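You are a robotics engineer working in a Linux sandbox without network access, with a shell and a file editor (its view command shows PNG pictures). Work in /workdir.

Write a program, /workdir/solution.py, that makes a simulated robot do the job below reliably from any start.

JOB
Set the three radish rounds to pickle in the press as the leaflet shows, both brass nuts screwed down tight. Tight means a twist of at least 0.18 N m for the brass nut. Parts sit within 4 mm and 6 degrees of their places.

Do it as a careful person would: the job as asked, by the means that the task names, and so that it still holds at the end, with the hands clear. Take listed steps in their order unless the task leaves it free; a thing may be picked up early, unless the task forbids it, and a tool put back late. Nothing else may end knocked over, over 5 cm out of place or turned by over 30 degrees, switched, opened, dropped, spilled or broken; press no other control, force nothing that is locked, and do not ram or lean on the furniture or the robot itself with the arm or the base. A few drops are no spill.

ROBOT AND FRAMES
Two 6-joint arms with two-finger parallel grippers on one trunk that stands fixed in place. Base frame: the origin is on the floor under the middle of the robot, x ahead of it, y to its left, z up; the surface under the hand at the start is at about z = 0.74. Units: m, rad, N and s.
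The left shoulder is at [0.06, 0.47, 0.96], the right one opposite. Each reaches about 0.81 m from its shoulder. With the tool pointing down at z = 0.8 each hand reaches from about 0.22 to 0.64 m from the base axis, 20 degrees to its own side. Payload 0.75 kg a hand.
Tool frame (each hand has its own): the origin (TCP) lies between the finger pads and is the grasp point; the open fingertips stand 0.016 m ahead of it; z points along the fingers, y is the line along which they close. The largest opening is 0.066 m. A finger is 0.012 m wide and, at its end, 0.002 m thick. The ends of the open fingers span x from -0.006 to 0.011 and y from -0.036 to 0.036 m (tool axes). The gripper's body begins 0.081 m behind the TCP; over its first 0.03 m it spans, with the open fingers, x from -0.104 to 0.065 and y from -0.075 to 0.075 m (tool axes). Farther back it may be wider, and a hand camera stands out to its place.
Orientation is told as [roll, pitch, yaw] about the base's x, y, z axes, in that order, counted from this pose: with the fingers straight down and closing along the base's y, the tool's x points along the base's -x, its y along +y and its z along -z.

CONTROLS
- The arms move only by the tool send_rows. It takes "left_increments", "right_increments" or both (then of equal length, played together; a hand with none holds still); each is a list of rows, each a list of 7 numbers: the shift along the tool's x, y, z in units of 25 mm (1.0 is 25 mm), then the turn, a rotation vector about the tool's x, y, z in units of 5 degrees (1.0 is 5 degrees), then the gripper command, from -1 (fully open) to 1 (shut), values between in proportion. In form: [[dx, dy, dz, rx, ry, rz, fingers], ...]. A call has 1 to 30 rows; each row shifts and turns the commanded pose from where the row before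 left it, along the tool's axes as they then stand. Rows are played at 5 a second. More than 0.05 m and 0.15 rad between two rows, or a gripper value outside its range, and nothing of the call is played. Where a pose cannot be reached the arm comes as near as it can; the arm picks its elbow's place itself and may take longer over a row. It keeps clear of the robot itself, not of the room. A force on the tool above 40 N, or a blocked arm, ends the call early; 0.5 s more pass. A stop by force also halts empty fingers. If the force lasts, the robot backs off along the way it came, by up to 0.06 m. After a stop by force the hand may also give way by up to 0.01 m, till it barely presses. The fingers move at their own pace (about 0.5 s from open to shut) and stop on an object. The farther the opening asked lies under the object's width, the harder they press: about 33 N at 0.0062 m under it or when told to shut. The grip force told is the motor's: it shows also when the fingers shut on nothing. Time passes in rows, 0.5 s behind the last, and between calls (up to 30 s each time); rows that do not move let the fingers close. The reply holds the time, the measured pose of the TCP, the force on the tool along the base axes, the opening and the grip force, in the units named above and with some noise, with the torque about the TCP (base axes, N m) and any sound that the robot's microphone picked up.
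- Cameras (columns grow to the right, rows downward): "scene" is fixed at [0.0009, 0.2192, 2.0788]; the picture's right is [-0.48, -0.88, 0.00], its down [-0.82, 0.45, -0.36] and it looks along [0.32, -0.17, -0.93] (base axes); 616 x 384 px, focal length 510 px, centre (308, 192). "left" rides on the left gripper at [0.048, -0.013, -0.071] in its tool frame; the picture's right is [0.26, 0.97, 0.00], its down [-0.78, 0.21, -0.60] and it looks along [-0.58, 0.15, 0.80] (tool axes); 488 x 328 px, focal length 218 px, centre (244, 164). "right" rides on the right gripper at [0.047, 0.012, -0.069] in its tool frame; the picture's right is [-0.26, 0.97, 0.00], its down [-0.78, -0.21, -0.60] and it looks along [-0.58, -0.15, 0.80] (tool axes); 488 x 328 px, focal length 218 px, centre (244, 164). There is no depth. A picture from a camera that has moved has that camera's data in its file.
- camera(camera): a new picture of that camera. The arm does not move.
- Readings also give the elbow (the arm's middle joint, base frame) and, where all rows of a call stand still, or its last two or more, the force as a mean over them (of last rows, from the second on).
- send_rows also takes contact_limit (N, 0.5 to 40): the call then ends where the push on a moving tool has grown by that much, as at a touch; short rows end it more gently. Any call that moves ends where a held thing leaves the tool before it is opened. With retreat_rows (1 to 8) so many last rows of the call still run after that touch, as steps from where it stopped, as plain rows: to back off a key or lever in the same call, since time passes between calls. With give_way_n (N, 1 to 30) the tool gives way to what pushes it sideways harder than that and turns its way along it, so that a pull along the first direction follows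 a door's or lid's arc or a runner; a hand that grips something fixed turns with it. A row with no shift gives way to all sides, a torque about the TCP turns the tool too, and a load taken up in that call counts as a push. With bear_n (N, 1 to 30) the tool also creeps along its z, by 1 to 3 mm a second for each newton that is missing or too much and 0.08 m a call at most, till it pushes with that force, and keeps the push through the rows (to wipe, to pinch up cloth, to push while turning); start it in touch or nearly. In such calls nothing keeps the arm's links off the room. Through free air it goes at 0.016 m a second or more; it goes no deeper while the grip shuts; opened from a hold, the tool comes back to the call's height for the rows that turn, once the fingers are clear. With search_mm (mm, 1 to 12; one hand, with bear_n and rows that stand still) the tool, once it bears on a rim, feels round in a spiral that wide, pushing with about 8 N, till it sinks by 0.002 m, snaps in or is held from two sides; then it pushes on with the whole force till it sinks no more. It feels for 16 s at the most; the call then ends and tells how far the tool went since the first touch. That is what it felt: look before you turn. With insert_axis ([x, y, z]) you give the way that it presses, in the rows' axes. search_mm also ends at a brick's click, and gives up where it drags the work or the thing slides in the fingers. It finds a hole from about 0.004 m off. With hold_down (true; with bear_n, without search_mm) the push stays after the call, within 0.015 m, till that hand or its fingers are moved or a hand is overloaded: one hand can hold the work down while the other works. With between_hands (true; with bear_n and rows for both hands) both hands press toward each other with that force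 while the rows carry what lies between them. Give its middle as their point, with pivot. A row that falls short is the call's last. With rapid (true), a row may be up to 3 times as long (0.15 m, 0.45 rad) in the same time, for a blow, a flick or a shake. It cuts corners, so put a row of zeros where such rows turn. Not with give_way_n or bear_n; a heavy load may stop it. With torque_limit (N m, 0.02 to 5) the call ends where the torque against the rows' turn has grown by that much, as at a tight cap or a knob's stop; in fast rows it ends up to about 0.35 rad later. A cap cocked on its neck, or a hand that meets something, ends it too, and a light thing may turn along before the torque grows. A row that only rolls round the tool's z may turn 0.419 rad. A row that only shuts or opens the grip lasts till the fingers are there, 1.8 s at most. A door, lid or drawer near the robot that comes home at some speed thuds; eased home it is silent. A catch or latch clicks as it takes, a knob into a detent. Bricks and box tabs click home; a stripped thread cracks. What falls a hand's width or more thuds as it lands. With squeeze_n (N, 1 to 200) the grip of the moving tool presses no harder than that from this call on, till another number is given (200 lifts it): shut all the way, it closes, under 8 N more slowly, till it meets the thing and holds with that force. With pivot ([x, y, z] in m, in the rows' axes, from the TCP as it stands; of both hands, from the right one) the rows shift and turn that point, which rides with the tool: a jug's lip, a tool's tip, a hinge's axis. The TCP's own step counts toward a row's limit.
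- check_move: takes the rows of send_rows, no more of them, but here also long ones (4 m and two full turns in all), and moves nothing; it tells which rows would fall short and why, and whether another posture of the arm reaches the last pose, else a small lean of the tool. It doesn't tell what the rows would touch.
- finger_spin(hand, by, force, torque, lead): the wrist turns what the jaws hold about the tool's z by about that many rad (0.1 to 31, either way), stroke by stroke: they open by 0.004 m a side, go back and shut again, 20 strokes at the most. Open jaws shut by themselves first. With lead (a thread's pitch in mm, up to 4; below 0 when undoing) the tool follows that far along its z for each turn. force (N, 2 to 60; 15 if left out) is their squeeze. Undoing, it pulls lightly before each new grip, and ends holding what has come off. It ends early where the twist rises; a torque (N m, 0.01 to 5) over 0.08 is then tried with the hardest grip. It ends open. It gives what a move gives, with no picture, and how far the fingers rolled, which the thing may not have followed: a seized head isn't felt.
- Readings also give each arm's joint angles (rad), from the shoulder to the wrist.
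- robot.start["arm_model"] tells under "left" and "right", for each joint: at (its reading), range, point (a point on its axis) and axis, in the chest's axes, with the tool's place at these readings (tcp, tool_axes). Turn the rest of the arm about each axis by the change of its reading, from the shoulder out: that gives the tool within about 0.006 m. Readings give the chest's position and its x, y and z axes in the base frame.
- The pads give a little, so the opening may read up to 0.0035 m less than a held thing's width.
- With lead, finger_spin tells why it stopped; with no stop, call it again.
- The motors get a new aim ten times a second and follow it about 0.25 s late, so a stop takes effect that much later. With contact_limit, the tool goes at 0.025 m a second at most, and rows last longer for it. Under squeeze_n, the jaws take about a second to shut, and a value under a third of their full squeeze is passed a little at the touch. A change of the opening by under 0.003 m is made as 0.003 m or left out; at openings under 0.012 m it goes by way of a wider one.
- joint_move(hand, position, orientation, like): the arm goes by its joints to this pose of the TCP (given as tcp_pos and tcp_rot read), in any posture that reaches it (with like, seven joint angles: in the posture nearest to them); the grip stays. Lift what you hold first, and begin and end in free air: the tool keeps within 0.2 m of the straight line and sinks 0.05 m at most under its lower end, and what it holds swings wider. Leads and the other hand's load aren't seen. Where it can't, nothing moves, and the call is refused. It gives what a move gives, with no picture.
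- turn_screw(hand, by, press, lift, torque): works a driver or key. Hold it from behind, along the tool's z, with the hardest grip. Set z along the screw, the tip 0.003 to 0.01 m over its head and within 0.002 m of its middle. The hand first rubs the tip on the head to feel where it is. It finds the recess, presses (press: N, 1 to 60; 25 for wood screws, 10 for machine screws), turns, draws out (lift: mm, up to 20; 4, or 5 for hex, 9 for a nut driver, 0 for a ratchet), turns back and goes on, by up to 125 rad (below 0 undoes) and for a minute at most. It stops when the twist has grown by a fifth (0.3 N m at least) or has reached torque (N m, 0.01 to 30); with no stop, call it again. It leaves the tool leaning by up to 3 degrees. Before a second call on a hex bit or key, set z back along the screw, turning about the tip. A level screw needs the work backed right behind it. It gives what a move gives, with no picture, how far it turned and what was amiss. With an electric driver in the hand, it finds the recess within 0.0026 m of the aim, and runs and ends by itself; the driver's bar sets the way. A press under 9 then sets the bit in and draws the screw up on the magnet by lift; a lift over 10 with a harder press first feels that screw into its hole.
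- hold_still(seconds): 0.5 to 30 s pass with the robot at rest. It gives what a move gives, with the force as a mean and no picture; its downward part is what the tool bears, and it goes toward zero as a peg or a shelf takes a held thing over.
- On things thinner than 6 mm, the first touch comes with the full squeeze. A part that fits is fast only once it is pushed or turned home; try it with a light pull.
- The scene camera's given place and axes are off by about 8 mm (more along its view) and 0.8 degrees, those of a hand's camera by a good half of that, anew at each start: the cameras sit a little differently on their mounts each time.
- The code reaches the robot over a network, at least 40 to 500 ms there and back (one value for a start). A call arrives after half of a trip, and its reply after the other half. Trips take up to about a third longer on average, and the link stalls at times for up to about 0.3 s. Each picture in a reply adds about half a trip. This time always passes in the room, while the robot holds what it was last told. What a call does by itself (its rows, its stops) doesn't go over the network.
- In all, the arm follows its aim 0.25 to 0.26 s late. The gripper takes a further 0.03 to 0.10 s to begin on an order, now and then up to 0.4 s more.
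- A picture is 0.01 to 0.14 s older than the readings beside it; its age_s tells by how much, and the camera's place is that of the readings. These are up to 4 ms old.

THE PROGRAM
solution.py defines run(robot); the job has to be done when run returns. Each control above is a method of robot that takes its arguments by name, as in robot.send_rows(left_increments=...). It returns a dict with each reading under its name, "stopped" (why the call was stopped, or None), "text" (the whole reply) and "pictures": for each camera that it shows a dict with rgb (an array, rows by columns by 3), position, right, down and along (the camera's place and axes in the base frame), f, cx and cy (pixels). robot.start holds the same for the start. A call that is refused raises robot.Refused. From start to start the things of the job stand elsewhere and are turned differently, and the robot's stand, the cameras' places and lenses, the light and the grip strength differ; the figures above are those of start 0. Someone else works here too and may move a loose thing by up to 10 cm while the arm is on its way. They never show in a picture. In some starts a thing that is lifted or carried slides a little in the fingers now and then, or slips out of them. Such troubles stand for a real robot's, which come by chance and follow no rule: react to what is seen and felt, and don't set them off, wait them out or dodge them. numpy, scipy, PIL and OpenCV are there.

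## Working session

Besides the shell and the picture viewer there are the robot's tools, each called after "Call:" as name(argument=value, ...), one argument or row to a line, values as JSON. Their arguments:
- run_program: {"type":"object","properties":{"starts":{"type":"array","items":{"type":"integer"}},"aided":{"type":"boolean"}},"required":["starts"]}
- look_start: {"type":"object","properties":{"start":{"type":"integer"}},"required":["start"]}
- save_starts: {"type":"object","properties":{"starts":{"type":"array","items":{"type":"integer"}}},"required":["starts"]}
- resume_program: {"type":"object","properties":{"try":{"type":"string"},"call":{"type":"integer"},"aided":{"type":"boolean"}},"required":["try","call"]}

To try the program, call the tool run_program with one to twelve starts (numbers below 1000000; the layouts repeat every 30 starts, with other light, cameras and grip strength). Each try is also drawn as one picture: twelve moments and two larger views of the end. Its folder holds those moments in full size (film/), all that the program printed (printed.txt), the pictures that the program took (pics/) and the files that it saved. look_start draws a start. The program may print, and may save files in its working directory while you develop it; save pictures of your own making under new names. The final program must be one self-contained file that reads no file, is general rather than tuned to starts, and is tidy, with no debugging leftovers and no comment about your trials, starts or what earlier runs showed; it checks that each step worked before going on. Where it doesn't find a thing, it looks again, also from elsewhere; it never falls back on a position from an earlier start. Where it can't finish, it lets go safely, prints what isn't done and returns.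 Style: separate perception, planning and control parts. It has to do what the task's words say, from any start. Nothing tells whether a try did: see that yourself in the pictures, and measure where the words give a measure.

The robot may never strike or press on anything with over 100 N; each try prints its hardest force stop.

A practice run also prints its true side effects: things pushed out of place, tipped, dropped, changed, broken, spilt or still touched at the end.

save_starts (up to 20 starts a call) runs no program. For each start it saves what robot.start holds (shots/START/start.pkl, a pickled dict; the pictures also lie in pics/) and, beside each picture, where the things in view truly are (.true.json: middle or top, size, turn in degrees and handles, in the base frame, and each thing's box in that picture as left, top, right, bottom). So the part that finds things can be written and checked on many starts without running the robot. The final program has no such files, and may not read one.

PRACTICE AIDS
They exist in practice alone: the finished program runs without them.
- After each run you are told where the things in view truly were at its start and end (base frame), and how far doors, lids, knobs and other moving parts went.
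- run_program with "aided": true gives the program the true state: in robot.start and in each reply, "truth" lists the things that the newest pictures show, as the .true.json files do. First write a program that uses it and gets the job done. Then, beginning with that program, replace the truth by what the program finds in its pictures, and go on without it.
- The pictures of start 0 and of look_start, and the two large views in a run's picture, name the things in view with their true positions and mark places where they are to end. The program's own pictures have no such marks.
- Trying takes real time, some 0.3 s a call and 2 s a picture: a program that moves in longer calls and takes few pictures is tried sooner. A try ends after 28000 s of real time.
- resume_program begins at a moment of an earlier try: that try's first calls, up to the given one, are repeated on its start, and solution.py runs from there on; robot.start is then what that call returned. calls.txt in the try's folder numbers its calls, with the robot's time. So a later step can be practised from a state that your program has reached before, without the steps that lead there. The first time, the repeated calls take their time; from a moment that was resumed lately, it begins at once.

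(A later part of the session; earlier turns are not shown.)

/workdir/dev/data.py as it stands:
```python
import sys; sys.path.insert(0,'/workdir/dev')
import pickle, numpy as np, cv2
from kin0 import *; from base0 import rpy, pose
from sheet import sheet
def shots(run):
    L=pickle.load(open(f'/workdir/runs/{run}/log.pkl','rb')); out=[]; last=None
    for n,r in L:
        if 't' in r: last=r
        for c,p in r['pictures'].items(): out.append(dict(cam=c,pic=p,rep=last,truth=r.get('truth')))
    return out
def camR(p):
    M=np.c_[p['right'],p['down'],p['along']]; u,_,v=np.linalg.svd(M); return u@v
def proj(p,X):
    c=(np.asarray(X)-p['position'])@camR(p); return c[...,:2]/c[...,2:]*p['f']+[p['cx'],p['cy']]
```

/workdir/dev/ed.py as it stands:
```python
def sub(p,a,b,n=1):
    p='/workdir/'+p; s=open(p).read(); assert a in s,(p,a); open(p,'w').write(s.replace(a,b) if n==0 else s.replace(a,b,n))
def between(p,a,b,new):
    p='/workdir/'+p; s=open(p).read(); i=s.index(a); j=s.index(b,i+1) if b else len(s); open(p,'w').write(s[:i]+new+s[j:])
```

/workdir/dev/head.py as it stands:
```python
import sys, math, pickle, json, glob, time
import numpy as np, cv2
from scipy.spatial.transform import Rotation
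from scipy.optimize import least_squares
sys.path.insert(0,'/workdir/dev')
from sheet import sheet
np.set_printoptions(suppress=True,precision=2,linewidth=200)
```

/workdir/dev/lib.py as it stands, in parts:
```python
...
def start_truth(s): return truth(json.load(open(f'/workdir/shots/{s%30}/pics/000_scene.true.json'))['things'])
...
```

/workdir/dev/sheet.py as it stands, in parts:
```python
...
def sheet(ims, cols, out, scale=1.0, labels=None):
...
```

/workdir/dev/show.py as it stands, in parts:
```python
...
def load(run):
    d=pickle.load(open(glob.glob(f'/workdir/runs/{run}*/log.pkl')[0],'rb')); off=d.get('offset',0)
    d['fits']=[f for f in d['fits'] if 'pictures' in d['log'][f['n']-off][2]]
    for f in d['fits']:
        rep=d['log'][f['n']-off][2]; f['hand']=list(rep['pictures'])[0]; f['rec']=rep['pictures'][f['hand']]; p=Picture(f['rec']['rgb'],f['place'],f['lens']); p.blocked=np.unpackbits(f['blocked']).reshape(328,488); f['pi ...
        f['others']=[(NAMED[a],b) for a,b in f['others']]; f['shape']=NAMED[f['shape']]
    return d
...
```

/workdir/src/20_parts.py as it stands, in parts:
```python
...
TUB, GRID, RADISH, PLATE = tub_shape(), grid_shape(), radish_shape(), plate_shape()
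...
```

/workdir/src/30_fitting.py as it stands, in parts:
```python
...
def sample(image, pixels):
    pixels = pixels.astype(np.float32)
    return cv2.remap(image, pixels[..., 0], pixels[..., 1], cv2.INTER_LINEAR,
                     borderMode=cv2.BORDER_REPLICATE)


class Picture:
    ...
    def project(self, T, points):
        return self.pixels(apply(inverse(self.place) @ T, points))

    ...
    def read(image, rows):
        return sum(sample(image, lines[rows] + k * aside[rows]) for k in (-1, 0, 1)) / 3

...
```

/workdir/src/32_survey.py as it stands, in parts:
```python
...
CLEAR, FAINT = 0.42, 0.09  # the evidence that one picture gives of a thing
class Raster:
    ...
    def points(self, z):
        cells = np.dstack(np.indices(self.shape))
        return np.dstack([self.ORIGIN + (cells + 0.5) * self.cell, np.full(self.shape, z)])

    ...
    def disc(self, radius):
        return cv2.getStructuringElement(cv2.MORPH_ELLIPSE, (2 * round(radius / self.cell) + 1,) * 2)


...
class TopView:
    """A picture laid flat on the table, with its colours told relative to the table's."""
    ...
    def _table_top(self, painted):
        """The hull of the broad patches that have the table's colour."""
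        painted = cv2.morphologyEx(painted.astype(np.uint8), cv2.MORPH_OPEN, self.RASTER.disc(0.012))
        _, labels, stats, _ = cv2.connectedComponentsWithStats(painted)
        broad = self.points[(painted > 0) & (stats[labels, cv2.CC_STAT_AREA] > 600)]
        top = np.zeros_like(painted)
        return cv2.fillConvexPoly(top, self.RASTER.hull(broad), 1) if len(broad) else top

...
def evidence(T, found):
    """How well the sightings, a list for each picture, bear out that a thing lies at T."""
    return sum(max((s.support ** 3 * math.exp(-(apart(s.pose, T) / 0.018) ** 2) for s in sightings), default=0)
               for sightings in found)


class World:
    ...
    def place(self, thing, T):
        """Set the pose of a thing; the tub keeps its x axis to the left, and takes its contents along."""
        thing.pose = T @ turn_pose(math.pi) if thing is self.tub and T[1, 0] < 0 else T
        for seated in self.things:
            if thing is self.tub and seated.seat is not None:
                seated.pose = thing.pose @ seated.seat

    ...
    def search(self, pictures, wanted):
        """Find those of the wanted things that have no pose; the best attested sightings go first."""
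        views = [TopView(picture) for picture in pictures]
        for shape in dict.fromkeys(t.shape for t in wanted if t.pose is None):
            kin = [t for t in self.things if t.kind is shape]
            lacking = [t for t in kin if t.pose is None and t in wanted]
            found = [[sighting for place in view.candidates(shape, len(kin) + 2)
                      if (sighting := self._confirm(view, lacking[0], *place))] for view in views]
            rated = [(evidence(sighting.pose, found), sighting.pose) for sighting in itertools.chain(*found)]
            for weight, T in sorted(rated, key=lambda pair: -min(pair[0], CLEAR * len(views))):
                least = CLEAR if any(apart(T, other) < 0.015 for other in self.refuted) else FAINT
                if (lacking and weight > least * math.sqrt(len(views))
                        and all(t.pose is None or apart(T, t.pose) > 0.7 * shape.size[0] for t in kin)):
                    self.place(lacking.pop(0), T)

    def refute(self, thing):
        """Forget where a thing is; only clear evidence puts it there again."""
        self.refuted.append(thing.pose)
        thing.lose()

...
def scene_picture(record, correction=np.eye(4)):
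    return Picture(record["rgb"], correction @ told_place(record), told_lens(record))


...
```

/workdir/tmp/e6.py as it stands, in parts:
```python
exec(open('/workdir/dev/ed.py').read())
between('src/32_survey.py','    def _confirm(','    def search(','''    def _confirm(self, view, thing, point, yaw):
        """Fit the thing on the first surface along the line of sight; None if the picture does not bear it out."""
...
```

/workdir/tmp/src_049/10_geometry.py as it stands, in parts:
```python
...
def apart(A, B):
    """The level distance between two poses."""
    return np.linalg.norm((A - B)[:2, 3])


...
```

```bash
cd /workdir; cat src/70_job.py src/61_skills.py src/60_bench.py; cat src/40_poses.py
```

```text
# ======================================================================================
# The job
# ======================================================================================

class Job:
    SKILLS = {Slide: slide, Centring: centre, Drag: drag, Tipping: tip_over, Tightening: screw_further}
    TROUBLE = (Setback, ValueError)  # the latter where a fit or a plan has no solution

    def __init__(self, robot):
        self.bench = Bench(robot)
        self.world = self.bench.world
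        self.planner = Planner(self.world, self.bench.models)

    def perform(self, move):
        if type(move) in self.SKILLS:
            self.SKILLS[type(move)](self.bench, move)
        elif move.seat is None:
            put_down(self.bench, pick(self.bench, move), move.target)
        else:
            install(self.bench, move)

    def free_hands(self):
        """Go up into free air, put down what is still held, and park."""
        bench = self.bench
        for hand, arm in bench.arms.items():
            if hand not in bench.parked:
                back_off(bench, arm)
                if arm.load:
                    put_down(bench, arm, self.planner.rest_for(arm))
        bench.park(*SIDE)

    def recover(self, why):
        for _ in range(4):
            print(f"Starting the step afresh: {why}.")
            for hand in set(SIDE) - self.bench.parked:
                self.planner.mishaps[hand].append(self.bench.arms[hand].tool)
            try:
                self.free_hands()
                return self.bench.survey()
            except self.TROUBLE as setback:
                why = setback
        raise why

    def give_up_on(self, seat):
        """Parts that cannot be got at may have been misread, so they are sought afresh."""
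        for thing in self.planner.candidates(seat) if self.world.tub.pose is not None else ():
            if thing.seat is None:
                self.world.refute(thing)
        raise Setback(f"no way is seen to get {seat.name}")

    def fill(self, seat):
        for _ in range(24):
            if seat.name not in (other.name for other in open_seats(self.world)):
                return
            try:
                move = self.world.tub.pose is not None and self.planner.next_move(seat)
                if not move:
                    self.give_up_on(seat)
                self.perform(move)
            except self.TROUBLE as why:
                self.recover(why)
        raise Setback("a step has failed too often")

    def do(self):
        try:
            self.bench.calibrate()
            self.bench.survey()
            for seat in SEATS:
                self.fill(seat)
            print("The press is loaded and both nuts are tight.")
        except self.TROUBLE as why:
            print(f"Stopping, since {why}. Not done: {'; '.join(s.name for s in open_seats(self.world))}.")
        with contextlib.suppress(*self.TROUBLE):
            self.free_hands()


def run(robot):
    Job(robot).do()


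# ======================================================================================
# Control: carrying, sliding and drawing things
# ======================================================================================

def approach(bench, arm, thing, local, clearance):
    """Bring the open hand over its pose along the thing's axes, by sight; returns that pose."""
    arm.set_fingers(FULL_OPENING)
    bench.look(arm, thing, raised(upright(thing.pose) @ local, clearance))
    hover = within_reach(arm.model, raised(upright(thing.pose) @ local, clearance))
    bench.travel(arm, hover)
    arm.settle(hover, 0.003, 0.005, 0.03)
    bench.look_again(arm, thing)
    return upright(thing.pose) @ local


def grasp(arm, goal, grips, opening):
    """Go down round the thing and close on it."""
    arm.set_fingers(opening)
    arm.settle(raised(goal, arm.miss(goal)[1]), 0.002, 0.005)
    arm.descend(goal, stride=0.012)
    if arm.miss(goal)[1] > 0.008:
        raise Setback("the fingers came down on something")
    arm.set_fingers(0.0, squeeze_n=grips.squeeze)
    if abs(arm.opening - grips.width) > 0.005:
        raise Setback("the fingers did not close on the part")


def rise(arm, height):
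    """Straight up, as far as the reach allows; a push that the arm has built up is let go first."""
    arm.relax()
    arm.move(within_reach(arm.model, raised(arm.tool, height)), 0.01)


def back_off(bench, arm):
    """Up into free air; a load that has slipped out or is caught is left behind."""
    if arm.load:
        with contextlib.suppress(Setback):
            rise(arm, 0.06)
            if arm.opening > 0.4 * GRIPS[arm.load.shape].width:
                return
        lost, arm.load = arm.load, None
        lost.pose = arm.tool @ arm.hold
        bench.world.lay_flat(lost)
    arm.set_fingers(arm.opening + 0.006)
    rise(arm, 0.06)
    arm.set_fingers(FULL_OPENING)


def depth_of(shape, grip):
    """How far the fingertips reach below the thing's top."""
    return shape.size[2] - apply(grip, [0, 0, FINGERTIP])[2] + 0.004


def pick(bench, carry):
    thing, arm = carry.thing, bench.use(carry.hand)
    thing.pose = thing.pose @ carry.turn
    goal = approach(bench, arm, thing, carry.grip, depth_of(thing.shape, carry.grip) + 0.012)
    grasp(arm, goal, GRIPS[thing.shape], carry.opening)
    arm.load, arm.hold, thing.seat = thing, inverse(arm.tool) @ thing.pose, None
    arm.hold[1, 3] = inverse(carry.grip)[1, 3]
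    rise(arm, 0.025)
    bench.picture(arm, widths=(1.0, 2.5))
    return arm


def release(arm, gap):
    """Open a little; tells how far the fingers have to rise to be clear of the thing."""
    thing, depth = arm.load, depth_of(arm.load.shape, inverse(arm.hold))
    thing.pose, arm.load = arm.tool @ arm.hold, None
    arm.set_fingers(GRIPS[thing.shape].width + gap)
    return depth


def lower_on_table(bench, arm, target):
    thing = arm.load
    bench.travel(arm, raised(target @ inverse(arm.hold), 0.03))
    with contextlib.suppress(Setback):  # a load that is not made out has to be put down all the same
        bench.picture(arm)
    goal = target @ inverse(arm.hold)
    arm.move(raised(goal, 0.012))
    if arm.land(goal, 0.006, beyond=0.016) > 0.011:
        raise Setback(f"something lies where the {thing.shape.name} is to be put down")
    rise(arm, release(arm, 0.014) + 0.03)
    arm.set_fingers(FULL_OPENING)


def put_down(bench, arm, target):
    thing = arm.load
    lower_on_table(bench, arm, target)
    thing.stopovers += 1
    bench.world.lay_flat(thing)
    bench.locate(bench.picture(arm), thing, resting_doubt(thing.shape, 4, 3))


def tip_over(bench, plan):
    """Put a toppled nut down so steeply that it falls on its next side; the next look checks that."""
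    nut = plan.thing
    lower_on_table(bench, pick(bench, plan), plan.target @ tipped(nut.shape))
    nut.shape, nut.pose = FALLEN_NUT if nut.shape is UPTURNED_NUT else NUT, plan.target


def haul(arm, start, shift):
    """Draw something along; the aim leads by as much as friction needs."""
    goal, aim = shifted(start, shift), start
    near = min(0.003, 0.2 * np.linalg.norm(shift))
    for _ in range(6):
        rest = (goal - arm.tool)[:3, 3] * [1, 1, 0]
        if rest @ unit(shift) < near or np.linalg.norm((aim - arm.tool)[:2, 3]) > 0.06:
            break
        arm.push(shifted(aim, rest), 0.008, aim)
        aim = shifted(aim, rest)
    arm.relax()


def rub(arm, thing, press, shift):
    """Press shut fingertips on the thing and take it along."""
    arm.set_fingers(0.0, squeeze_n=200)
    press = raised(press, arm.land(press, 0.008, beyond=0.016))
    arm.push(raised(press, -0.011))
    haul(arm, raised(press, -0.011), shift)
    thing.pose = shifted(thing.pose, (arm.tool - press)[:3, 3] * [1, 1, 0])
    rise(arm, 0.05)


def slide(bench, plan):
    thing, arm = plan.thing, bench.use(plan.hand)
    rub(arm, thing, approach(bench, arm, thing, inverse(upright(thing.pose)) @ plan.press, 0.02), plan.shift)
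    bench.survey()


def drag(bench, plan):
    """Take the tub by a post and draw it along."""
    tub, arm = bench.world.tub, bench.use(plan.hand)
    local = plan.post @ plan.grip
    goal = approach(bench, arm, tub, local, depth_of(TUB, local) + 0.012)
    grasp(arm, goal, GRIPS[POST], GRIPS[POST].width + 0.016)
    start = arm.tool
    haul(arm, start, plan.shift)
    post = (tub.pose @ plan.post + arm.tool - start)[:2, 3]
    along = unit(post - (tub.pose @ inverse(plan.post))[:2, 3]) * np.sign(plan.post[0, 3])
    bench.world.place(tub, flat_pose(*(post - along * plan.post[0, 3]), math.atan2(*along[::-1])))
    arm.set_fingers(GRIPS[POST].width + 0.016)
    rise(arm, depth_of(TUB, local) + 0.03)
    arm.set_fingers(FULL_OPENING)
    bench.locate(bench.picture(arm), tub, resting_doubt(TUB, 8, 5))


# ======================================================================================
# Control: moving about the table and looking at it
# ======================================================================================

class Bench:
    """Both arms, of which one works at a time, and what the cameras tell of the table."""

    # Swing and lean (degrees) and distance of the views from which an arm is calibrated.
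    CALIBRATION_VIEWS = ((90, 45, 0.42), (-60, 45, 0.42), (-80, 15, 0.25), (110, 15, 0.25))
    # Places on a hand's own side, with its swing and lean, from which the table is searched.
    SCAN_VIEWS = ((0.4, 0.3, -30, 0), (0.5, 0.2, -30, 0), (0.6, 0.2, -90, 15),
                  (0.3, 0.1, -30, 0), (0.5, 0.2, 30, 0), (0.4, 0.1, 90, 0))

    def __init__(self, robot):
        self.robot, self.world = robot, World()
        self.arms = {hand: Arm(robot, hand) for hand in SIDE}
        self.models = {hand: arm.model for hand, arm in self.arms.items()}
        self.parked, self.correction = set(), np.eye(4)

    def travel(self, arm, goal):
        arm.follow(route(arm.model, Terrain(self.world, arm.load), moving_points(arm), arm.tool,
                         within_reach(arm.model, goal), 0.025 if arm.load else 0.04))

    def park(self, *hands):
        for hand in sorted(set(hands) - self.parked):
            if self.world.clutter is not None:
                self.travel(self.arms[hand], park_pose(hand))
            self.arms[hand].jump(park_pose(hand))
            self.parked.add(hand)

    def use(self, hand):
        self.park(*(other for other in SIDE if other != hand))
        self.parked.discard(hand)
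        return self.arms[hand]

    def overview(self):
        self.park(*SIDE)
        return self.robot.camera(camera="scene")["pictures"]["scene"]

    def _calibrate(self, swung):
        """One round of views; tells whether they showed enough, with the tub standing still."""
        world, record = self.world, self.overview()
        world.tub.pose = None
        world.search([scene_picture(record)], [world.tub])
        self.scan([world.tub])
        if world.tub.pose is None:
            return False
        calibration = Calibration(self.models, world.tub.pose)
        for hand in SIDE:
            arm, shots = self.use(hand), []
            for swing, lean, distance in self.CALIBRATION_VIEWS:
                shots.append(self.glance(arm, world.tub.position + 0.04 * UP, swing + swung, lean, distance))
            if not calibration.add_fingers(shots) or sum(calibration.add(shot, TUB, 0.55) for shot in shots) < 3:
                return False
        self.correction, later = (scene_correction(r, world.tub.pose, calibration.tub)
                                  for r in (record, self.overview()))
        world.place(world.tub, calibration.tub)
        return np.abs(apply((later - self.correction) @ calibration.tub, TUB.corners))[:, :2].max() < 0.005

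    def calibrate(self):
        if not any(self._calibrate(swung) for swung in (0, -15, 15, -30)):
            raise Setback("the cameras do not show the tub well enough")

    def glance(self, arm, point, swing, lean, distance):
        """A shot of a point from well above all that stands on the table."""
        view = view_pose(arm.hand, point, *np.radians([swing, lean]), distance)
        arm.follow(joint_path(arm.true_joints, joints_for(arm.hand, within_reach(arm.model, view)), 0.04))
        return arm.shoot()

    def scan(self, wanted):
        """Search with the hands' cameras for those things that have no pose yet."""
        if all(thing.pose is not None for thing in wanted):
            return
        pictures = []
        for hand, (ahead, aside, swing, lean) in itertools.product(SIDE, self.SCAN_VIEWS):
            arm, point = self.use(hand), np.array([ahead, -aside * SIDE[hand], TABLE_Z])
            pictures.append(arm.model.picture(self.glance(arm, point, swing, lean, 0.42)))
        self.park(*SIDE)
        self.world.search(pictures, wanted)

    def survey(self):
        """Find everything that is not yet in the tub afresh."""
        world, picture = self.world, scene_picture(self.overview(), self.correction)
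        world.renew(picture)
        self.scan(world.missing())
        world.chart(picture)

    def picture(self, arm, widths=(0.25, 1.0, 2.5)):
        """A picture from the hand; what the hand holds is placed in it."""
        picture = arm.model.picture(arm.shoot())
        if arm.load:
            tool, thing = picture.place @ inverse(arm.model.mount), arm.load
            sighting = fit_in_hand(picture, thing.shape, tool, arm.hold, widths)
            if sighting.support < 0.3:
                raise Setback(f"the {thing.shape.name} has shifted in the fingers")
            thing.pose, arm.hold = sighting.pose, inverse(tool) @ sighting.pose
        return picture

    def locate(self, picture, thing, doubt, trust=0, least=12):
        """Correct the pose of a thing that lies about where it is expected.

        The pose that it has counts for as much as trust edge points; least of them have to show.
        """
        sighting = fit(picture, thing.shape, thing.pose, doubt, self.world.others(thing))
        if sighting.support < 0.5 or sighting.count < least:
            if thing is not self.world.tub:
                self.world.refute(thing)
            raise Setback(f"the {thing.shape.name} is not where it was")
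        self.world.place(thing, blend(sighting.pose, thing.pose, trust / (1 + trust + sighting.count)))

    @staticmethod
    def trust(arm):
        """A broad load hides most of the tub, so what the empty hand saw of it keeps its weight."""
        return 100 if arm.load and arm.load.shape in BROAD else 0

    def look(self, arm, thing, near, focus=np.eye(4)):
        """Find a thing from the place round this tool pose that shows it best; returns the picture."""
        if not self.trust(arm):
            self.world.lay_flat(thing)
        self.travel(arm, vantage(self.world, arm, thing, near, focus))
        picture = self.picture(arm)
        if thing.kind is NUT:
            self.check_side(picture, thing)
        self.locate(picture, thing, resting_doubt(thing.shape, 6, 4), self.trust(arm))
        return picture

    def check_side(self, picture, nut):
        """A nut that has fallen may lie on any side."""
        shape, sighting = fit_nut(picture, nut.pose, self.world.others(nut))
        turned = shape.symmetry and abs(difference(nut.pose, sighting.pose)[5]) > 0.2
        if sighting.support > 0.6 and (shape is not nut.shape or turned):
            nut.shape, nut.pose = shape, sighting.pose
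            raise Setback("the nut does not lie as was thought")

    def inspect(self, arm, thing, near, doubt):
        """Measure, with an empty hand, where a thing lies in the tub; unseen, it counts as loose."""
        world, tub = self.world, self.world.tub
        arm.set_fingers(FULL_OPENING)
        picture = self.look(arm, tub, near, inverse(tub.pose) @ thing.pose)
        if len(telling_edges(picture, thing.shape, thing.pose, world.others(thing))) < 30:
            self.travel(arm, vantage(world, arm, thing, near, np.eye(4)))
            picture = self.picture(arm)
        thing.seat = None
        self.locate(picture, thing, doubt)
        world.put(thing, inverse(tub.pose) @ thing.pose)

    def look_again(self, arm, thing, shift_mm=1.5):
        """Refine a pose that was just found, if enough of the thing shows from here.

        Past a load too little shows to tell the thing's turn.
        """
        picture = self.picture(arm)
        if len(telling_edges(picture, thing.shape, thing.pose, self.world.others(thing))) >= 25:
            doubt = (shift_mm / 1.5) ** 2 * resting_doubt(thing.shape, 1.5, 0.03 if arm.load else 0.6)
            self.locate(picture, thing, doubt, self.trust(arm), least=0)


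# ======================================================================================
# Planning: poses that a hand can reach
# ======================================================================================

def bearing(hand, point):
    """Direction of a point as seen from the shoulder."""
    return math.atan2(*(point[:2] - SHOULDER[hand][:2])[::-1])


def tool_turn(facing, lean=0.0, toward=None):
    """The camera looks along facing; the fingers lean from the vertical toward a direction."""
    toward = facing if toward is None else toward
    return rot_exp(lean * heading(toward - math.pi / 2)) @ rot_z(facing) @ POINTING_DOWN


def stand_gap(model, joints):
    """How far the hand keeps from the robot's stand at these true joint angles."""
    middles = apply_all(forward(model.hand, joints - model.offsets), HAND_BALLS[:, :3])
    return (np.maximum(middles[..., 0] - STAND_FRONT, middles[..., 2] - STAND_TOP) - HAND_BALLS[:, 3]).min(-1)


def reach_slack(model, T, lowest_shoulder=1.16):
    """How far the arm is from its limits at one pose or a stack of poses (rad)."""
    joints = joints_for(model.hand, T)
    q1, q2, q3, q4, q5, q6 = np.moveaxis(joints - model.offsets, -1, 0)
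    return np.min([lowest_shoulder - q2, (q3 - 0.56) / 2, 2.6 - q3, 2.0 - np.abs(q1), 1.9 - np.abs(q4),
                   (q5 - 0.15) / 2, 2.12 - q5, 2.85 - np.abs(q6), 4 * stand_gap(model, joints)], axis=0)


def within_reach(model, T):
    """T, drawn back toward the shoulder as far as the elbow needs."""
    while (joints_for(model.hand, T) - model.offsets)[2] < 0.62:
        T = shifted(T, -0.003 * heading(bearing(model.hand, wrist_of(T))))
    return T


def park_pose(hand):
    position = np.array([0.27, -0.60 * SIDE[hand], 1.05])
    return pose(position, tool_turn(0.0))


def view_pose(hand, point, swing, lean, distance):
    """A tool pose whose camera sees the point beside the fingertips."""
    outward = bearing(hand, point)
    R = tool_turn(outward + SIDE[hand] * swing, lean, outward)
    sight = unit([-0.3, -0.1 * SIDE[hand], 1.0])
    return pose(point - R @ (CAMERA_MOUNT[hand][:3, 3] + distance * sight), R)


def easing(length):
    """Shares of a way that is so many rows long, with the last rows slowing down."""
    left = np.r_[np.arange(math.ceil(length - 0.6) - 1, -1, -1) + 0.6, 0.15]
    return np.r_[1 - left[left < length] / max(length, 1e-6), 1.0]


def straight_path(hand, start, goal, pace):
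    step = difference(start, goal)
    length = max(np.linalg.norm(step[:3]) / pace, np.linalg.norm(step[3:]) / (4 * pace))
    return [joints_for(hand, blend(start, goal, share)) for share in easing(length)]


def joint_path(start, goal, pace):
    length = max(np.linalg.norm((goal - start)[:3]) * 0.5 / pace,
                 np.linalg.norm((goal - start)[3:]) / (3.5 * pace))
    return [start + share * (goal - start) for share in easing(length)]
```

```bash
cd /workdir; cat dev/s57.py dev/q1.py dev/lib.py dev/s3.py; ls shots | tr '\n' ' '; cat dev/go.sh dev/build.sh
```

```text
exec(open('/workdir/dev/lib.py').read())
run=sys.argv[1]; d=pickle.load(open(glob.glob(f'/workdir/runs/{run}*/log.pkl')[0],'rb')); cp=pickle.load(open(sorted(glob.glob(f'/workdir/runs/{run}*/cp*.pkl'))[0],'rb'))
recs=[(i,r['pictures']['scene'],r['truth']) for i,(n,k,r) in enumerate(d['log']) if i and 'scene' in (r.get('pictures') or {})]
print([i for i,_,_ in recs]); ims=[]
for i,rec,tr in [recs[k] for k in eval(sys.argv[2])]:
    pic=scene_picture(rec,cp['correction']); v=TopView(pic); W=World(); W.search([pic],W.things)
    print(i,[(t['centre'][:2]) for t in tr if 'radish' in t['name']])
    for pt,yaw in v.candidates(RADISH,7):
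        s=v._scores(RADISH,0)[v.RASTER.cells(pt)]; c=W._confirm(v,Thing(RADISH),pt,yaw); print('  ',pt[:2],round(float(s),2),c and (round(c.support,2),round(c.count)))
    ims.append(cv2.resize(np.ascontiguousarray(rec['rgb'][:,:,::-1]).astype(np.uint8),None,fx=1.55,fy=1.55,interpolation=cv2.INTER_CUBIC))
    sc=v._scores(RADISH,0); ims.append(cv2.resize(cv2.cvtColor(np.clip(128+250*v.whiteness*v.area,0,255).astype(np.uint8)[::-1,::-1],cv2.COLOR_GRAY2BGR),ims[-1].shape[1::-1]))
    print('  true scores',[round(float(cv2.dilate(sc*v.area,np.ones((7,7)))[v.RASTER.cells(np.array(t['centre']))]),2) for t in tr if 'radish' in t['name']])
sheet(ims,2,'/workdir/tmp/a.png',1,range(len(ims)))
exec(open('/workdir/dev/lib.py').read())
W,M,P=load_cp('052_start30',210); th=[t for t in W.radishes if t.seat is None][0]; print(th.position); ter=Terrain(W,th); T=W.resting(th)
for spot in ((0,0,20),(-5,0,20),(-5,0,22)):
  for lean in (35,40,45,50,55):
    R=tool_turn(0,math.radians(lean)); g=pose(np.array(spot)*MM-R@PINCH,R); tools=T@GRIPS[RADISH].turns@g; m=M['right']
    s=reach_slack(m,tools); s2=reach_slack(m,tools,1.205); s3=reach_slack(m,raised(tools,.05)); s4=reach_slack(m,raised(tools,.03)); k=s2.argmax(); ks=[(k+j)%24 for j in (-2,-1,0,1,2)]
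    print(spot,lean,'slack',s[ks]*1e3,s2[k]*1e3//1,s3[k]*1e3//1,s4[k]*1e3//1,'room',ter.room(tools[ks],hand_points('right',.062))*1e3)
import os; os.environ.setdefault('OMP_NUM_THREADS','1')
exec(open('/workdir/dev/head.py').read())
for _f in sorted(glob.glob('/workdir/src/*.py')): exec(compile(open(_f).read(),_f,'exec'))
from data import shots
def mkshot(s):
    h=s['cam']; return Shot(h,s['pic']['rgb'],told_lens(s['pic']),joints_for(h,read_pose(s['rep'],h)),s['rep'][h+'_opening'])
SH={'press tub':TUB,'drain grid':GRID,'radish round':RADISH,'pressing plate':PLATE,'cross bar':BAR,'brass nut':NUT,'small cutting board':BOARD}
def truth(things):
    return [(SH[t['name']],flat_pose(*t['centre'][:2],math.radians(t['yaw']),t['centre'][2]-t['size'][2]/2)) for t in things if t['name'] in SH]
def start_truth(s): return truth(json.load(open(f'/workdir/shots/{s%30}/pics/000_scene.true.json'))['things'])
def overlay(pic,items,z=1,im=None):
    if im is None:
        im=cv2.resize(np.ascontiguousarray(pic.rgb[:,:,::-1]).astype(np.uint8),None,fx=z,fy=z,interpolation=cv2.INTER_CUBIC)
    P=lambda u:tuple(np.round((u+.5)*z-.5).clip(-1e4,1e4).astype(int))
    for shape,T,m in items:
        for u in pic.project(T,shape.point[visible_edges(pic,shape,T,())[0]]): cv2.circle(im,P(u),0 if z<2 else 1,(0,0,255),-1)
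        if m is not None:
            for u in m.pixel: cv2.circle(im,P(u),0 if z<2 else 1,(255,0,255) if shape is GRID else (0,255,0),-1)
    return im
def load_cp(run,n):
    d=pickle.load(open(glob.glob(f'/workdir/runs/{run}*/cp{n}.pkl')[0],'rb')); W=World(); M={h:ArmModel(h) for h in SIDE}
    for h in SIDE: M[h].errors=d['errors'][h]
    for t,(p,s) in zip(W.things,d['things']): t.pose,t.seat=p,s
    for t,n in zip(W.things,d.get('shapes',[])): t.shape={s.name:s for s in GRIPS}.get(n,t.shape)
    W.bare,W.clutter=d['bare'],d['clutter']; return W,M,Planner(W,M)
np.set_printoptions(suppress=True,precision=2,linewidth=200)
exec(open('/workdir/dev/lib.py').read())
# first surveys of all logged runs: every scene picture taken with parked arms before the first move
recs=[]
for f in sorted(glob.glob('runs/0[3-9]*/log.pkl')):
    d=pickle.load(open(f,'rb'))
    if not isinstance(d,dict) or d.get('offset') or 'log' not in d: continue
    r=[rep for n,kw,rep in d['log'][:30] if n=='camera' and kw['camera']=='scene']
    if r: recs.append((f.split('/')[1],r[0]['pictures']['scene'],start_truth(int(f.split('start')[1].split('/')[0]))))
0 and [(s,pickle.load(open(f'shots/{s}/start.pkl','rb'))['pictures']['scene'],start_truth(s)) for s in range(30)]
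for s,r,tr in recs:
    t0=time.time(); W=World(); W.search([scene_picture(r)],[W.tub]); tub=[T for sh,T in tr if sh is TUB][0]
    if W.tub.pose is None or np.linalg.norm((W.tub.pose-tub)[:2,3])>.06: print(s,'no tub',W.tub.pose is None); continue
    if abs(wrap(yaw_of(tub)-yaw_of(W.tub.pose)))>1: tub=tub@pose(rotation=rot_z(math.pi))
    p=scene_picture(r,scene_correction(r,W.tub.pose,tub)); W.tub.pose=tub; W.search([p],W.things); o=[]
    for t in W.things[1:]:
        if t.pose is None: o.append(t.shape.name[:2]+'-'); continue
        d=min((np.linalg.norm((T-t.pose)[:2,3]) for sh,T in tr if sh is t.shape),default=9)
        if d>.008: o.append(f'{t.shape.name[:2]}{d*1e3:.0f}')
    print(s,*o,end=' | ')
0 1 10 11 12 13 14 15 16 17 18 19 2 20 21 22 23 24 25 26 27 28 29 3 30 31 32 33 34 35 36 37 38 39 4 40 41 42 43 44 45 46 47 48 49 5 50 51 52 53 54 55 56 57 58 59 6 60 61 62 63 64 65 66 67 68 69 7 8 9 #!/bin/bash
# go.sh [upto] [run call]
cd /workdir; R=None; [ -n "$2" ] && R="'/workdir/$(ls runs/$2*/cp$3.pkl)'"
printf "\nRESUME=$R\nUPTO=${1:-9}\n" > tmp/opt.py; dev/build.sh dev/rec.py tmp/opt.py dev/j1.py
#!/bin/bash
# usage: build.sh [dev file]  -> solution.py (src + optional dev tail)
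cd /workdir; cat src/*.py "$@" > solution.py; python -m py_compile solution.py && wc -l solution.py
```

```bash
cd /workdir; python dev/s57.py 052_start57 "(1,-1)"
```

```text
[3, 24, 25, 105, 232, 233, 234, 235]
24 [[0.395, -0.056], [0.304, 0.156], [0.365, -0.147]]
   [ 0.4  -0.06] 1.66 (np.float64(1.01), 72)
   [ 0.37 -0.15] 1.58 (np.float64(0.98), 70)
   [ 0.63 -0.47] 1.54 (np.float64(1.0), 71)
   [0.3  0.16] 1.48 (np.float64(1.06), 76)
   [ 0.46 -0.24] 0.71 None
   [ 0.75 -0.19] 0.67 (np.float64(0.61), 43)
   [ 0.57 -0.63] 0.63 None
  true scores [1.66, 1.48, 1.58]
235 [[0.472, -0.049], [0.304, 0.156], [0.473, 0.007]]
   [0.48 0.01] 2.11 (np.float64(1.04), 74)
   [ 0.48 -0.05] 1.96 (np.float64(0.97), 69)
   [ 0.63 -0.47] 1.54 (np.float64(1.0), 71)
   [0.31 0.16] 1.5 (np.float64(1.06), 76)
   [ 0.46 -0.24] 0.72 None
   [ 0.75 -0.19] 0.66 (np.float64(0.59), 42)
   [ 0.58 -0.63] 0.61 None
  true scores [1.96, 1.5, 2.11]
```

View /workdir/tmp/a.png

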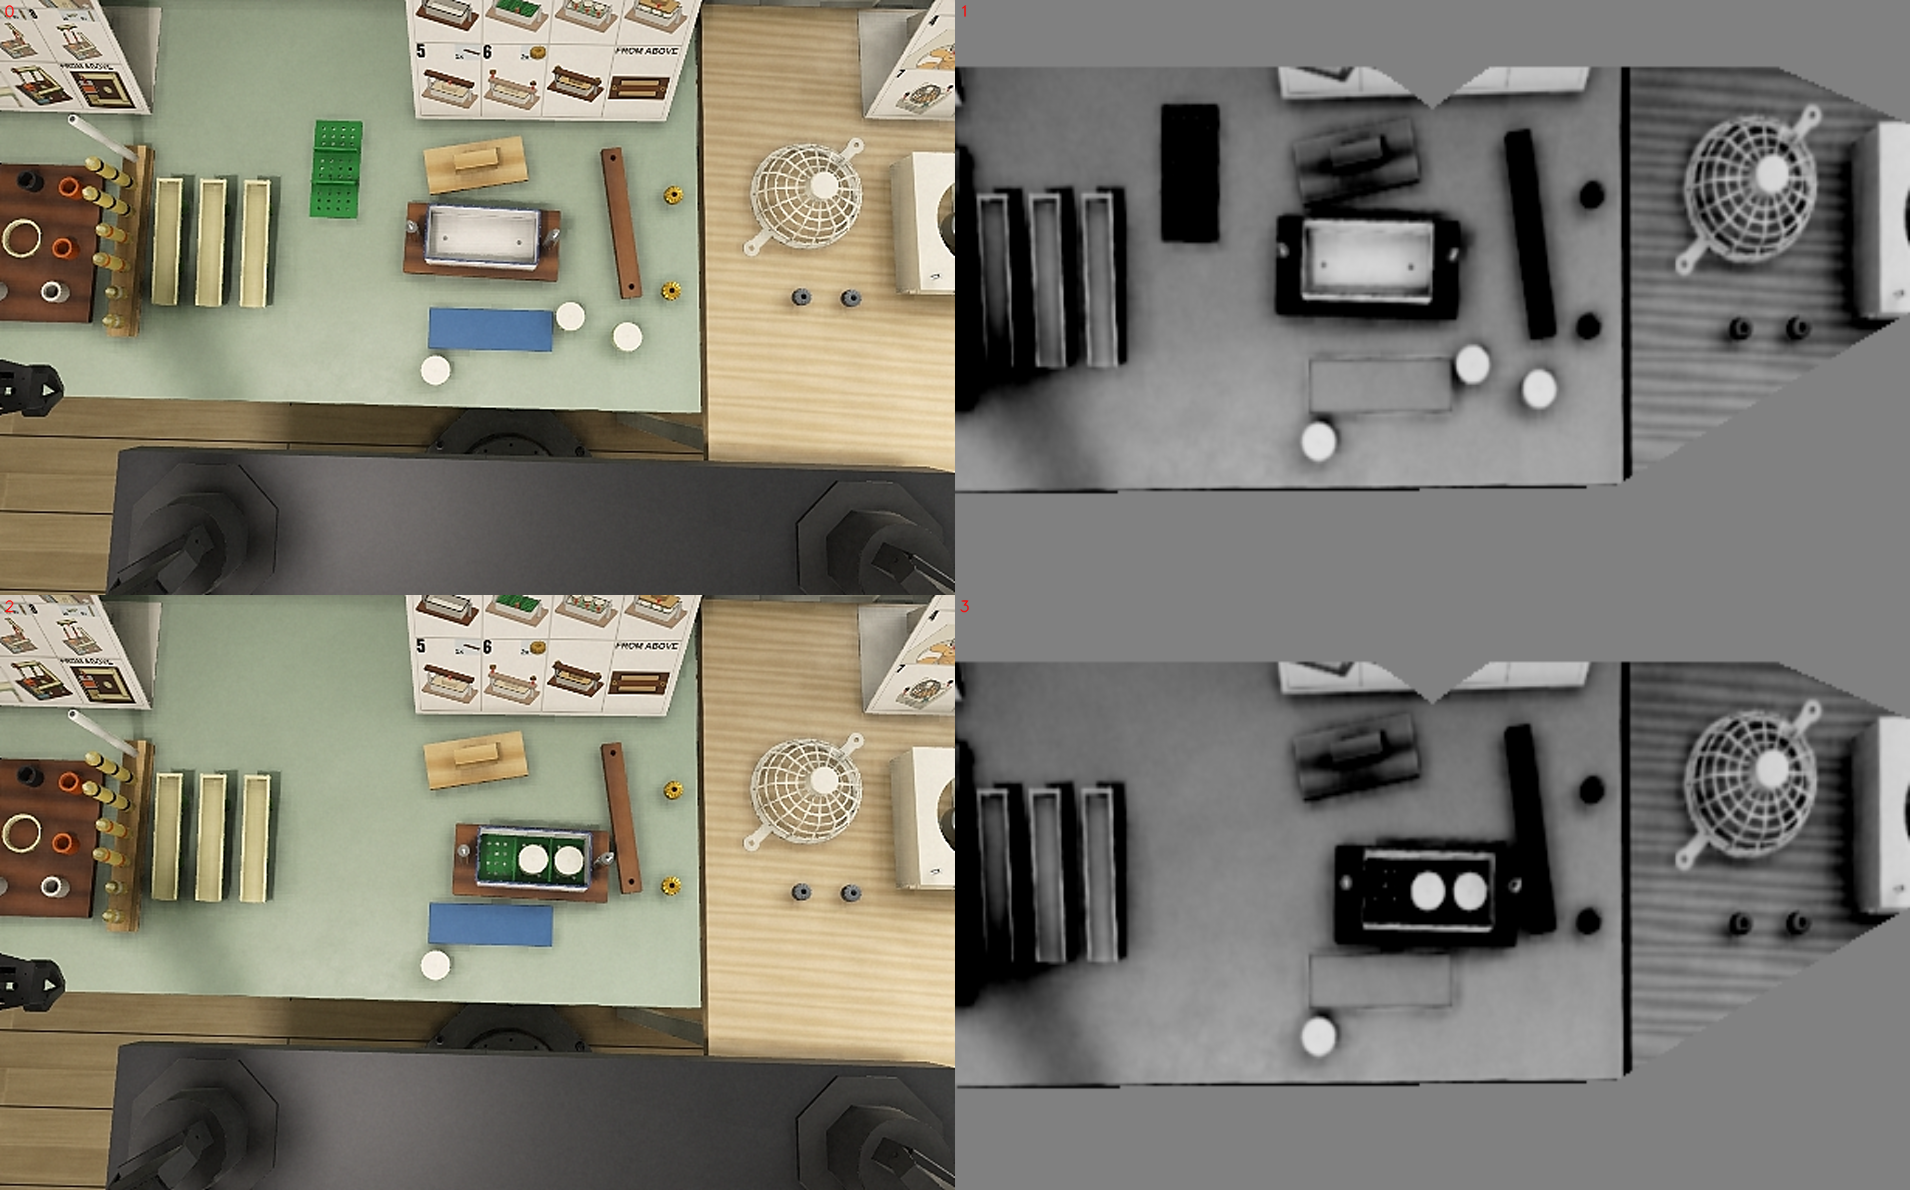

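```bash
cd /workdir; cat > dev/s4.py <<'E'
exec(open('/workdir/dev/lib.py').read())
P={}
for s in range(30):
    tr=start_truth(s); tub=[T for sh,T in tr if sh is TUB][0]
    for sh,T in tr: P.setdefault(sh.name,[]).append(np.r_[T[:2,3],np.linalg.norm((T-tub)[:2,3])])
for k,v in P.items(): v=np.array(v); print(k,v.min(0),v.max(0))
ims=[]
for s in range(0,70):
    r=pickle.load(open(f'shots/{s}/start.pkl','rb'))['pictures']['scene']; pic=scene_picture(r); v=TopView(pic)
    im=sample(pic.rgb,pic.project(np.eye(4),v.points))[...,::-1].astype(np.uint8).copy()
    im[~v.area]//=3
    ims.append(cv2.resize(im[::-1,::-1],None,fx=.62,fy=.62,interpolation=cv2.INTER_AREA))
sheet(ims,7,'/workdir/tmp/a.png',1,range(len(ims)))
E
python dev/s4.py
```

```text
radish round [ 0.29 -0.32  0.11] [0.66 0.38 0.34]
tub [ 0.45 -0.11  0.  ] [0.55 0.12 0.  ]
grid [0.33 0.12 0.19] [0.63 0.33 0.3 ]
plate [ 0.57 -0.1   0.12] [0.69 0.19 0.2 ]
bar [ 0.44 -0.32  0.16] [ 0.67 -0.08  0.32]
nut [ 0.27 -0.35  0.18] [ 0.69 -0.07  0.34]
cutting board [ 0.3  -0.1   0.11] [0.42 0.16 0.19]
```

View /workdir/tmp/a.png

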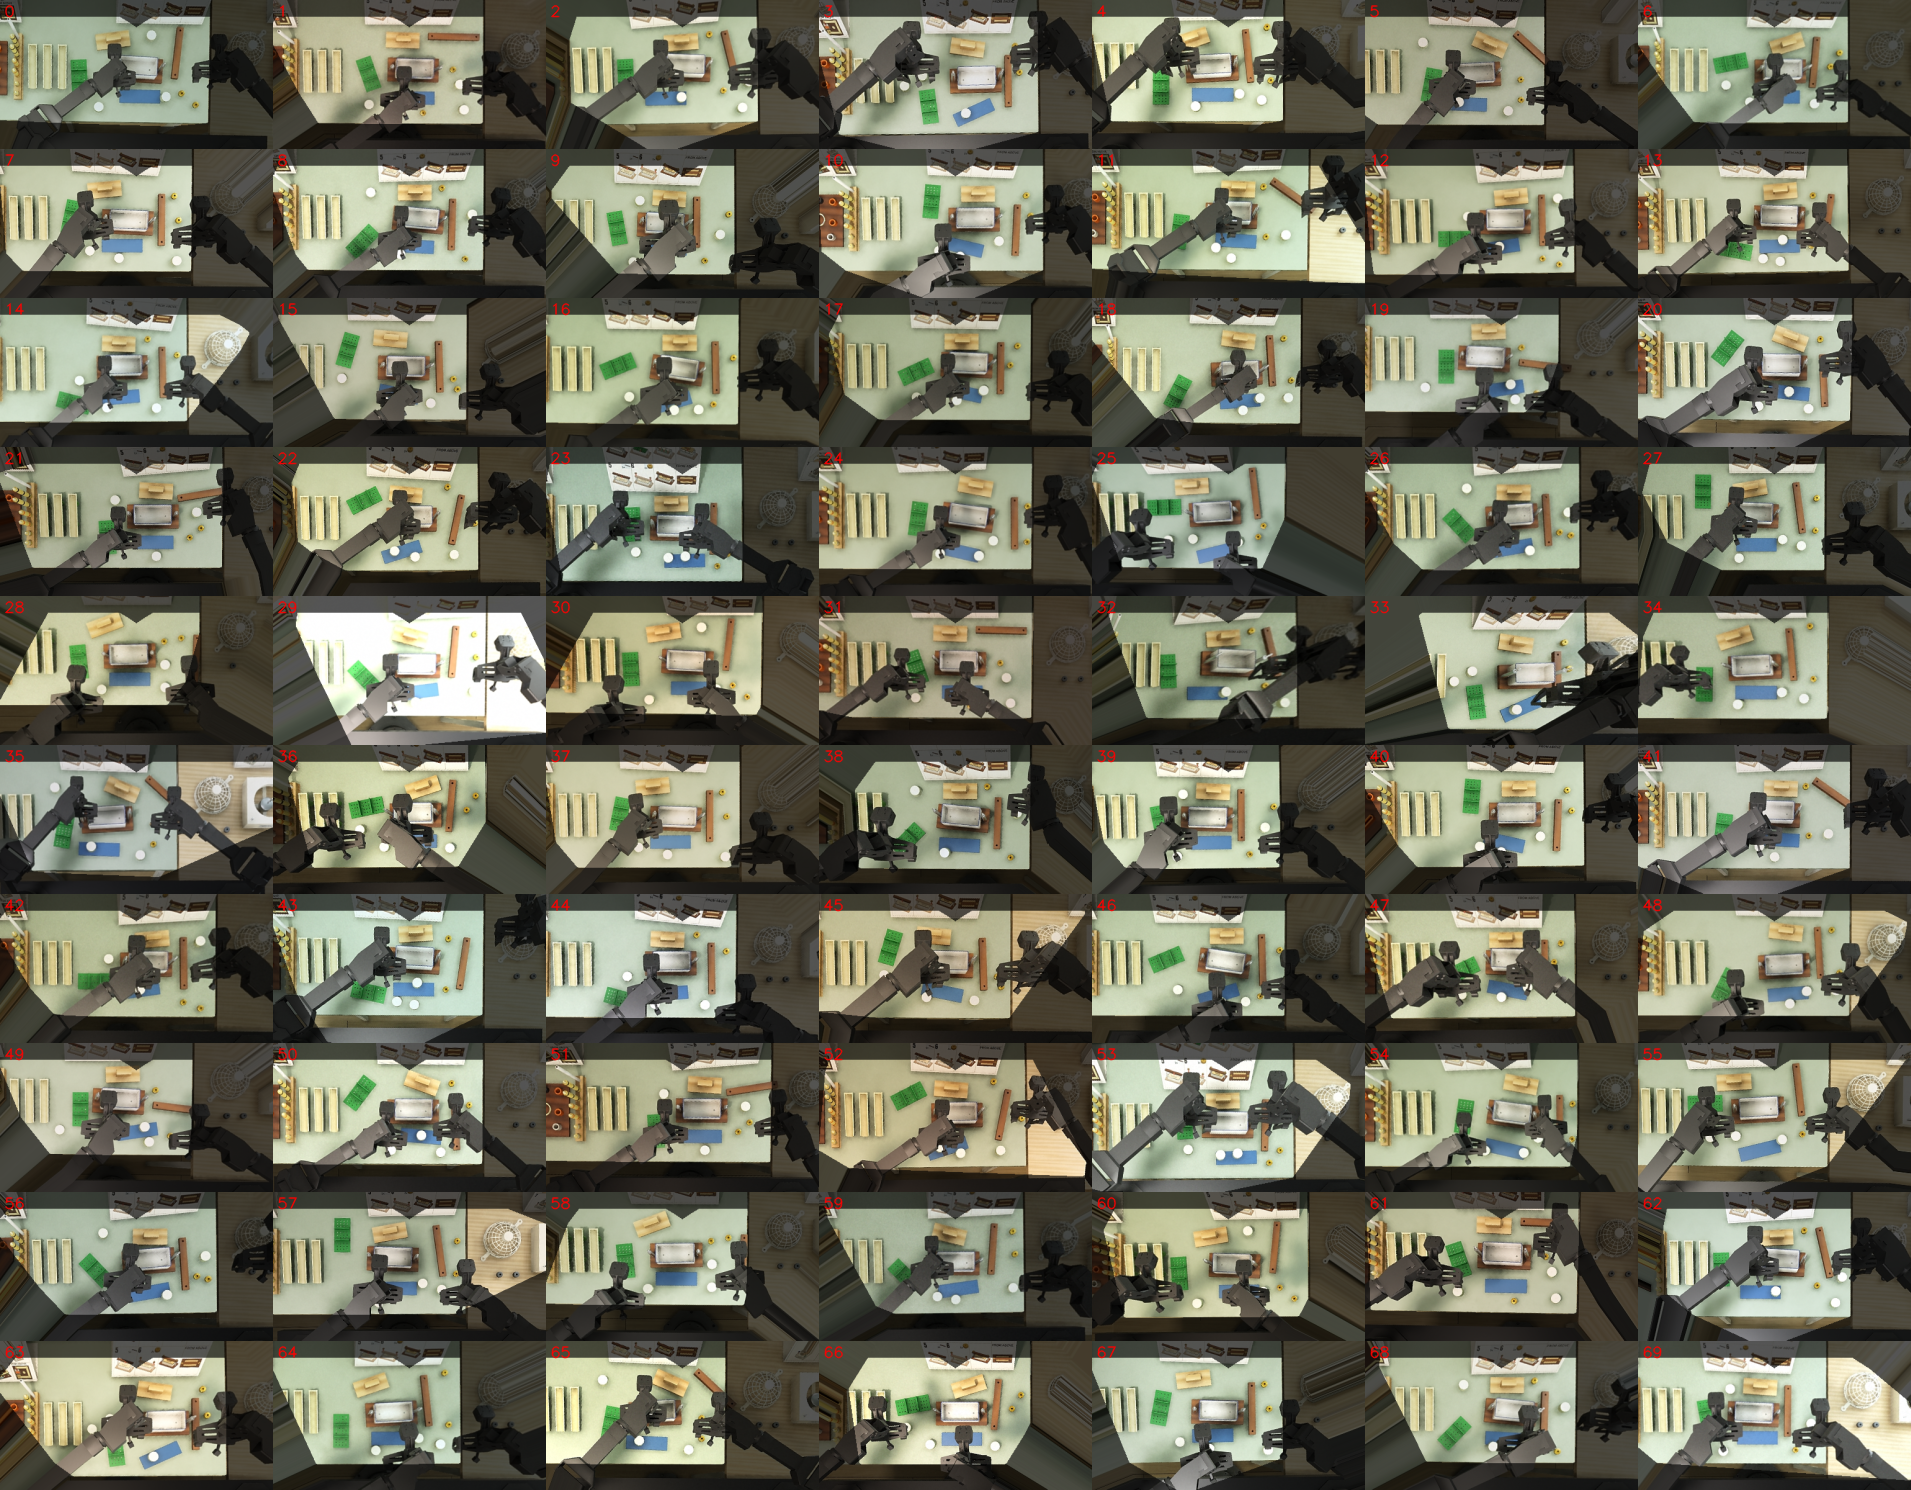

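```bash
cd /workdir; cp -r src tmp/src_052; cat > tmp/e.py <<'E'
exec(open('/workdir/dev/ed.py').read())
f='src/32_survey.py'
sub(f,'''        """The hull of the broad patches that have the table's colour."""
        painted = cv2.morphologyEx(painted.astype(np.uint8), cv2.MORPH_OPEN, self.RASTER.disc(0.012))
        _, labels, stats, _ = cv2.connectedComponentsWithStats(painted)
        broad = self.points[(painted > 0) & (stats[labels, cv2.CC_STAT_AREA] > 600)]
''','''        """The hull of the broad patches that have the table's colour and are not far to one side."""
        painted = cv2.morphologyEx(painted.astype(np.uint8), cv2.MORPH_OPEN, self.RASTER.disc(0.012))
        _, labels, stats, centres = cv2.connectedComponentsWithStats(painted)
        sides = self.RASTER.ORIGIN[1] + centres[:, 0] * self.RASTER.cell
        kept = (stats[:, cv2.CC_STAT_AREA] > 600) & (np.abs(sides) < 0.42)
        broad = self.points[(painted > 0) & kept[labels]]
''')
between(f,'''            rated = [(evidence(sighting.pose, found)''','''    def refute(self, thing):''','''            rated = [(self._credit(sighting.pose, found), sighting.pose) for sighting in itertools.chain(*found)]
            for credit, T in sorted(rated, key=lambda pair: -pair[0]):
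                if lacking and credit and all(t.pose is None or apart(T, t.pose) > 0.7 * shape.size[0] for t in kin):
                    self.place(lacking.pop(0), T)

    def _credit(self, T, found):
        """How far it is believed that a thing lies at T; less so far to one side, and with each refutation."""
        weight, views = evidence(T, found), len(found)
        refutations = sum(apart(T, other) < 0.015 for other in self.refuted)
        if weight <= (CLEAR if refutations else FAINT) * math.sqrt(views):
            return 0.0
        return min(weight, CLEAR * views) * 0.7 ** refutations * (0.8 if abs(T[1, 3]) > 0.4 else 1.0)

''')
E
python tmp/e.py; sed -n '/def search/,/def renew/p' src/32_survey.py; python dev/s4.py >/dev/null; python dev/s57.py 052_start57 "(1,-1)" | grep -v "^   "; python dev/s4.py > /dev/null
```

```text
    def search(self, pictures, wanted):
        """Find those of the wanted things that have no pose; the best attested sightings go first."""
        views = [TopView(picture) for picture in pictures]
        for shape in dict.fromkeys(t.shape for t in wanted if t.pose is None):
            kin = [t for t in self.things if t.kind is shape]
            lacking = [t for t in kin if t.pose is None and t in wanted]
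            found = [[sighting for place in view.candidates(shape, len(kin) + 2)
                      if (sighting := self._confirm(view, lacking[0], *place))] for view in views]
            rated = [(self._credit(sighting.pose, found), sighting.pose) for sighting in itertools.chain(*found)]
            for credit, T in sorted(rated, key=lambda pair: -pair[0]):
                if lacking and credit and all(t.pose is None or apart(T, t.pose) > 0.7 * shape.size[0] for t in kin):
                    self.place(lacking.pop(0), T)

    def _credit(self, T, found):
        """How far it is believed that a thing lies at T; less so far to one side, and with each refutation."""
        weight, views = evidence(T, found), len(found)
        refutations = sum(apart(T, other) < 0.015 for other in self.refuted)
        if weight <= (CLEAR if refutations else FAINT) * math.sqrt(views):
            return 0.0
        return min(weight, CLEAR * views) * 0.7 ** refutations * (0.8 if abs(T[1, 3]) > 0.4 else 1.0)

    def refute(self, thing):
        """Forget where a thing is; only clear evidence puts it there again."""
        self.refuted.append(thing.pose)
        thing.lose()

    def renew(self, picture):
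[3, 24, 25, 105, 232, 233, 234, 235]
24 [[0.395, -0.056], [0.304, 0.156], [0.365, -0.147]]
  true scores [1.66, 1.48, 1.58]
235 [[0.472, -0.049], [0.304, 0.156], [0.473, 0.007]]
  true scores [1.96, 1.5, 2.11]
```

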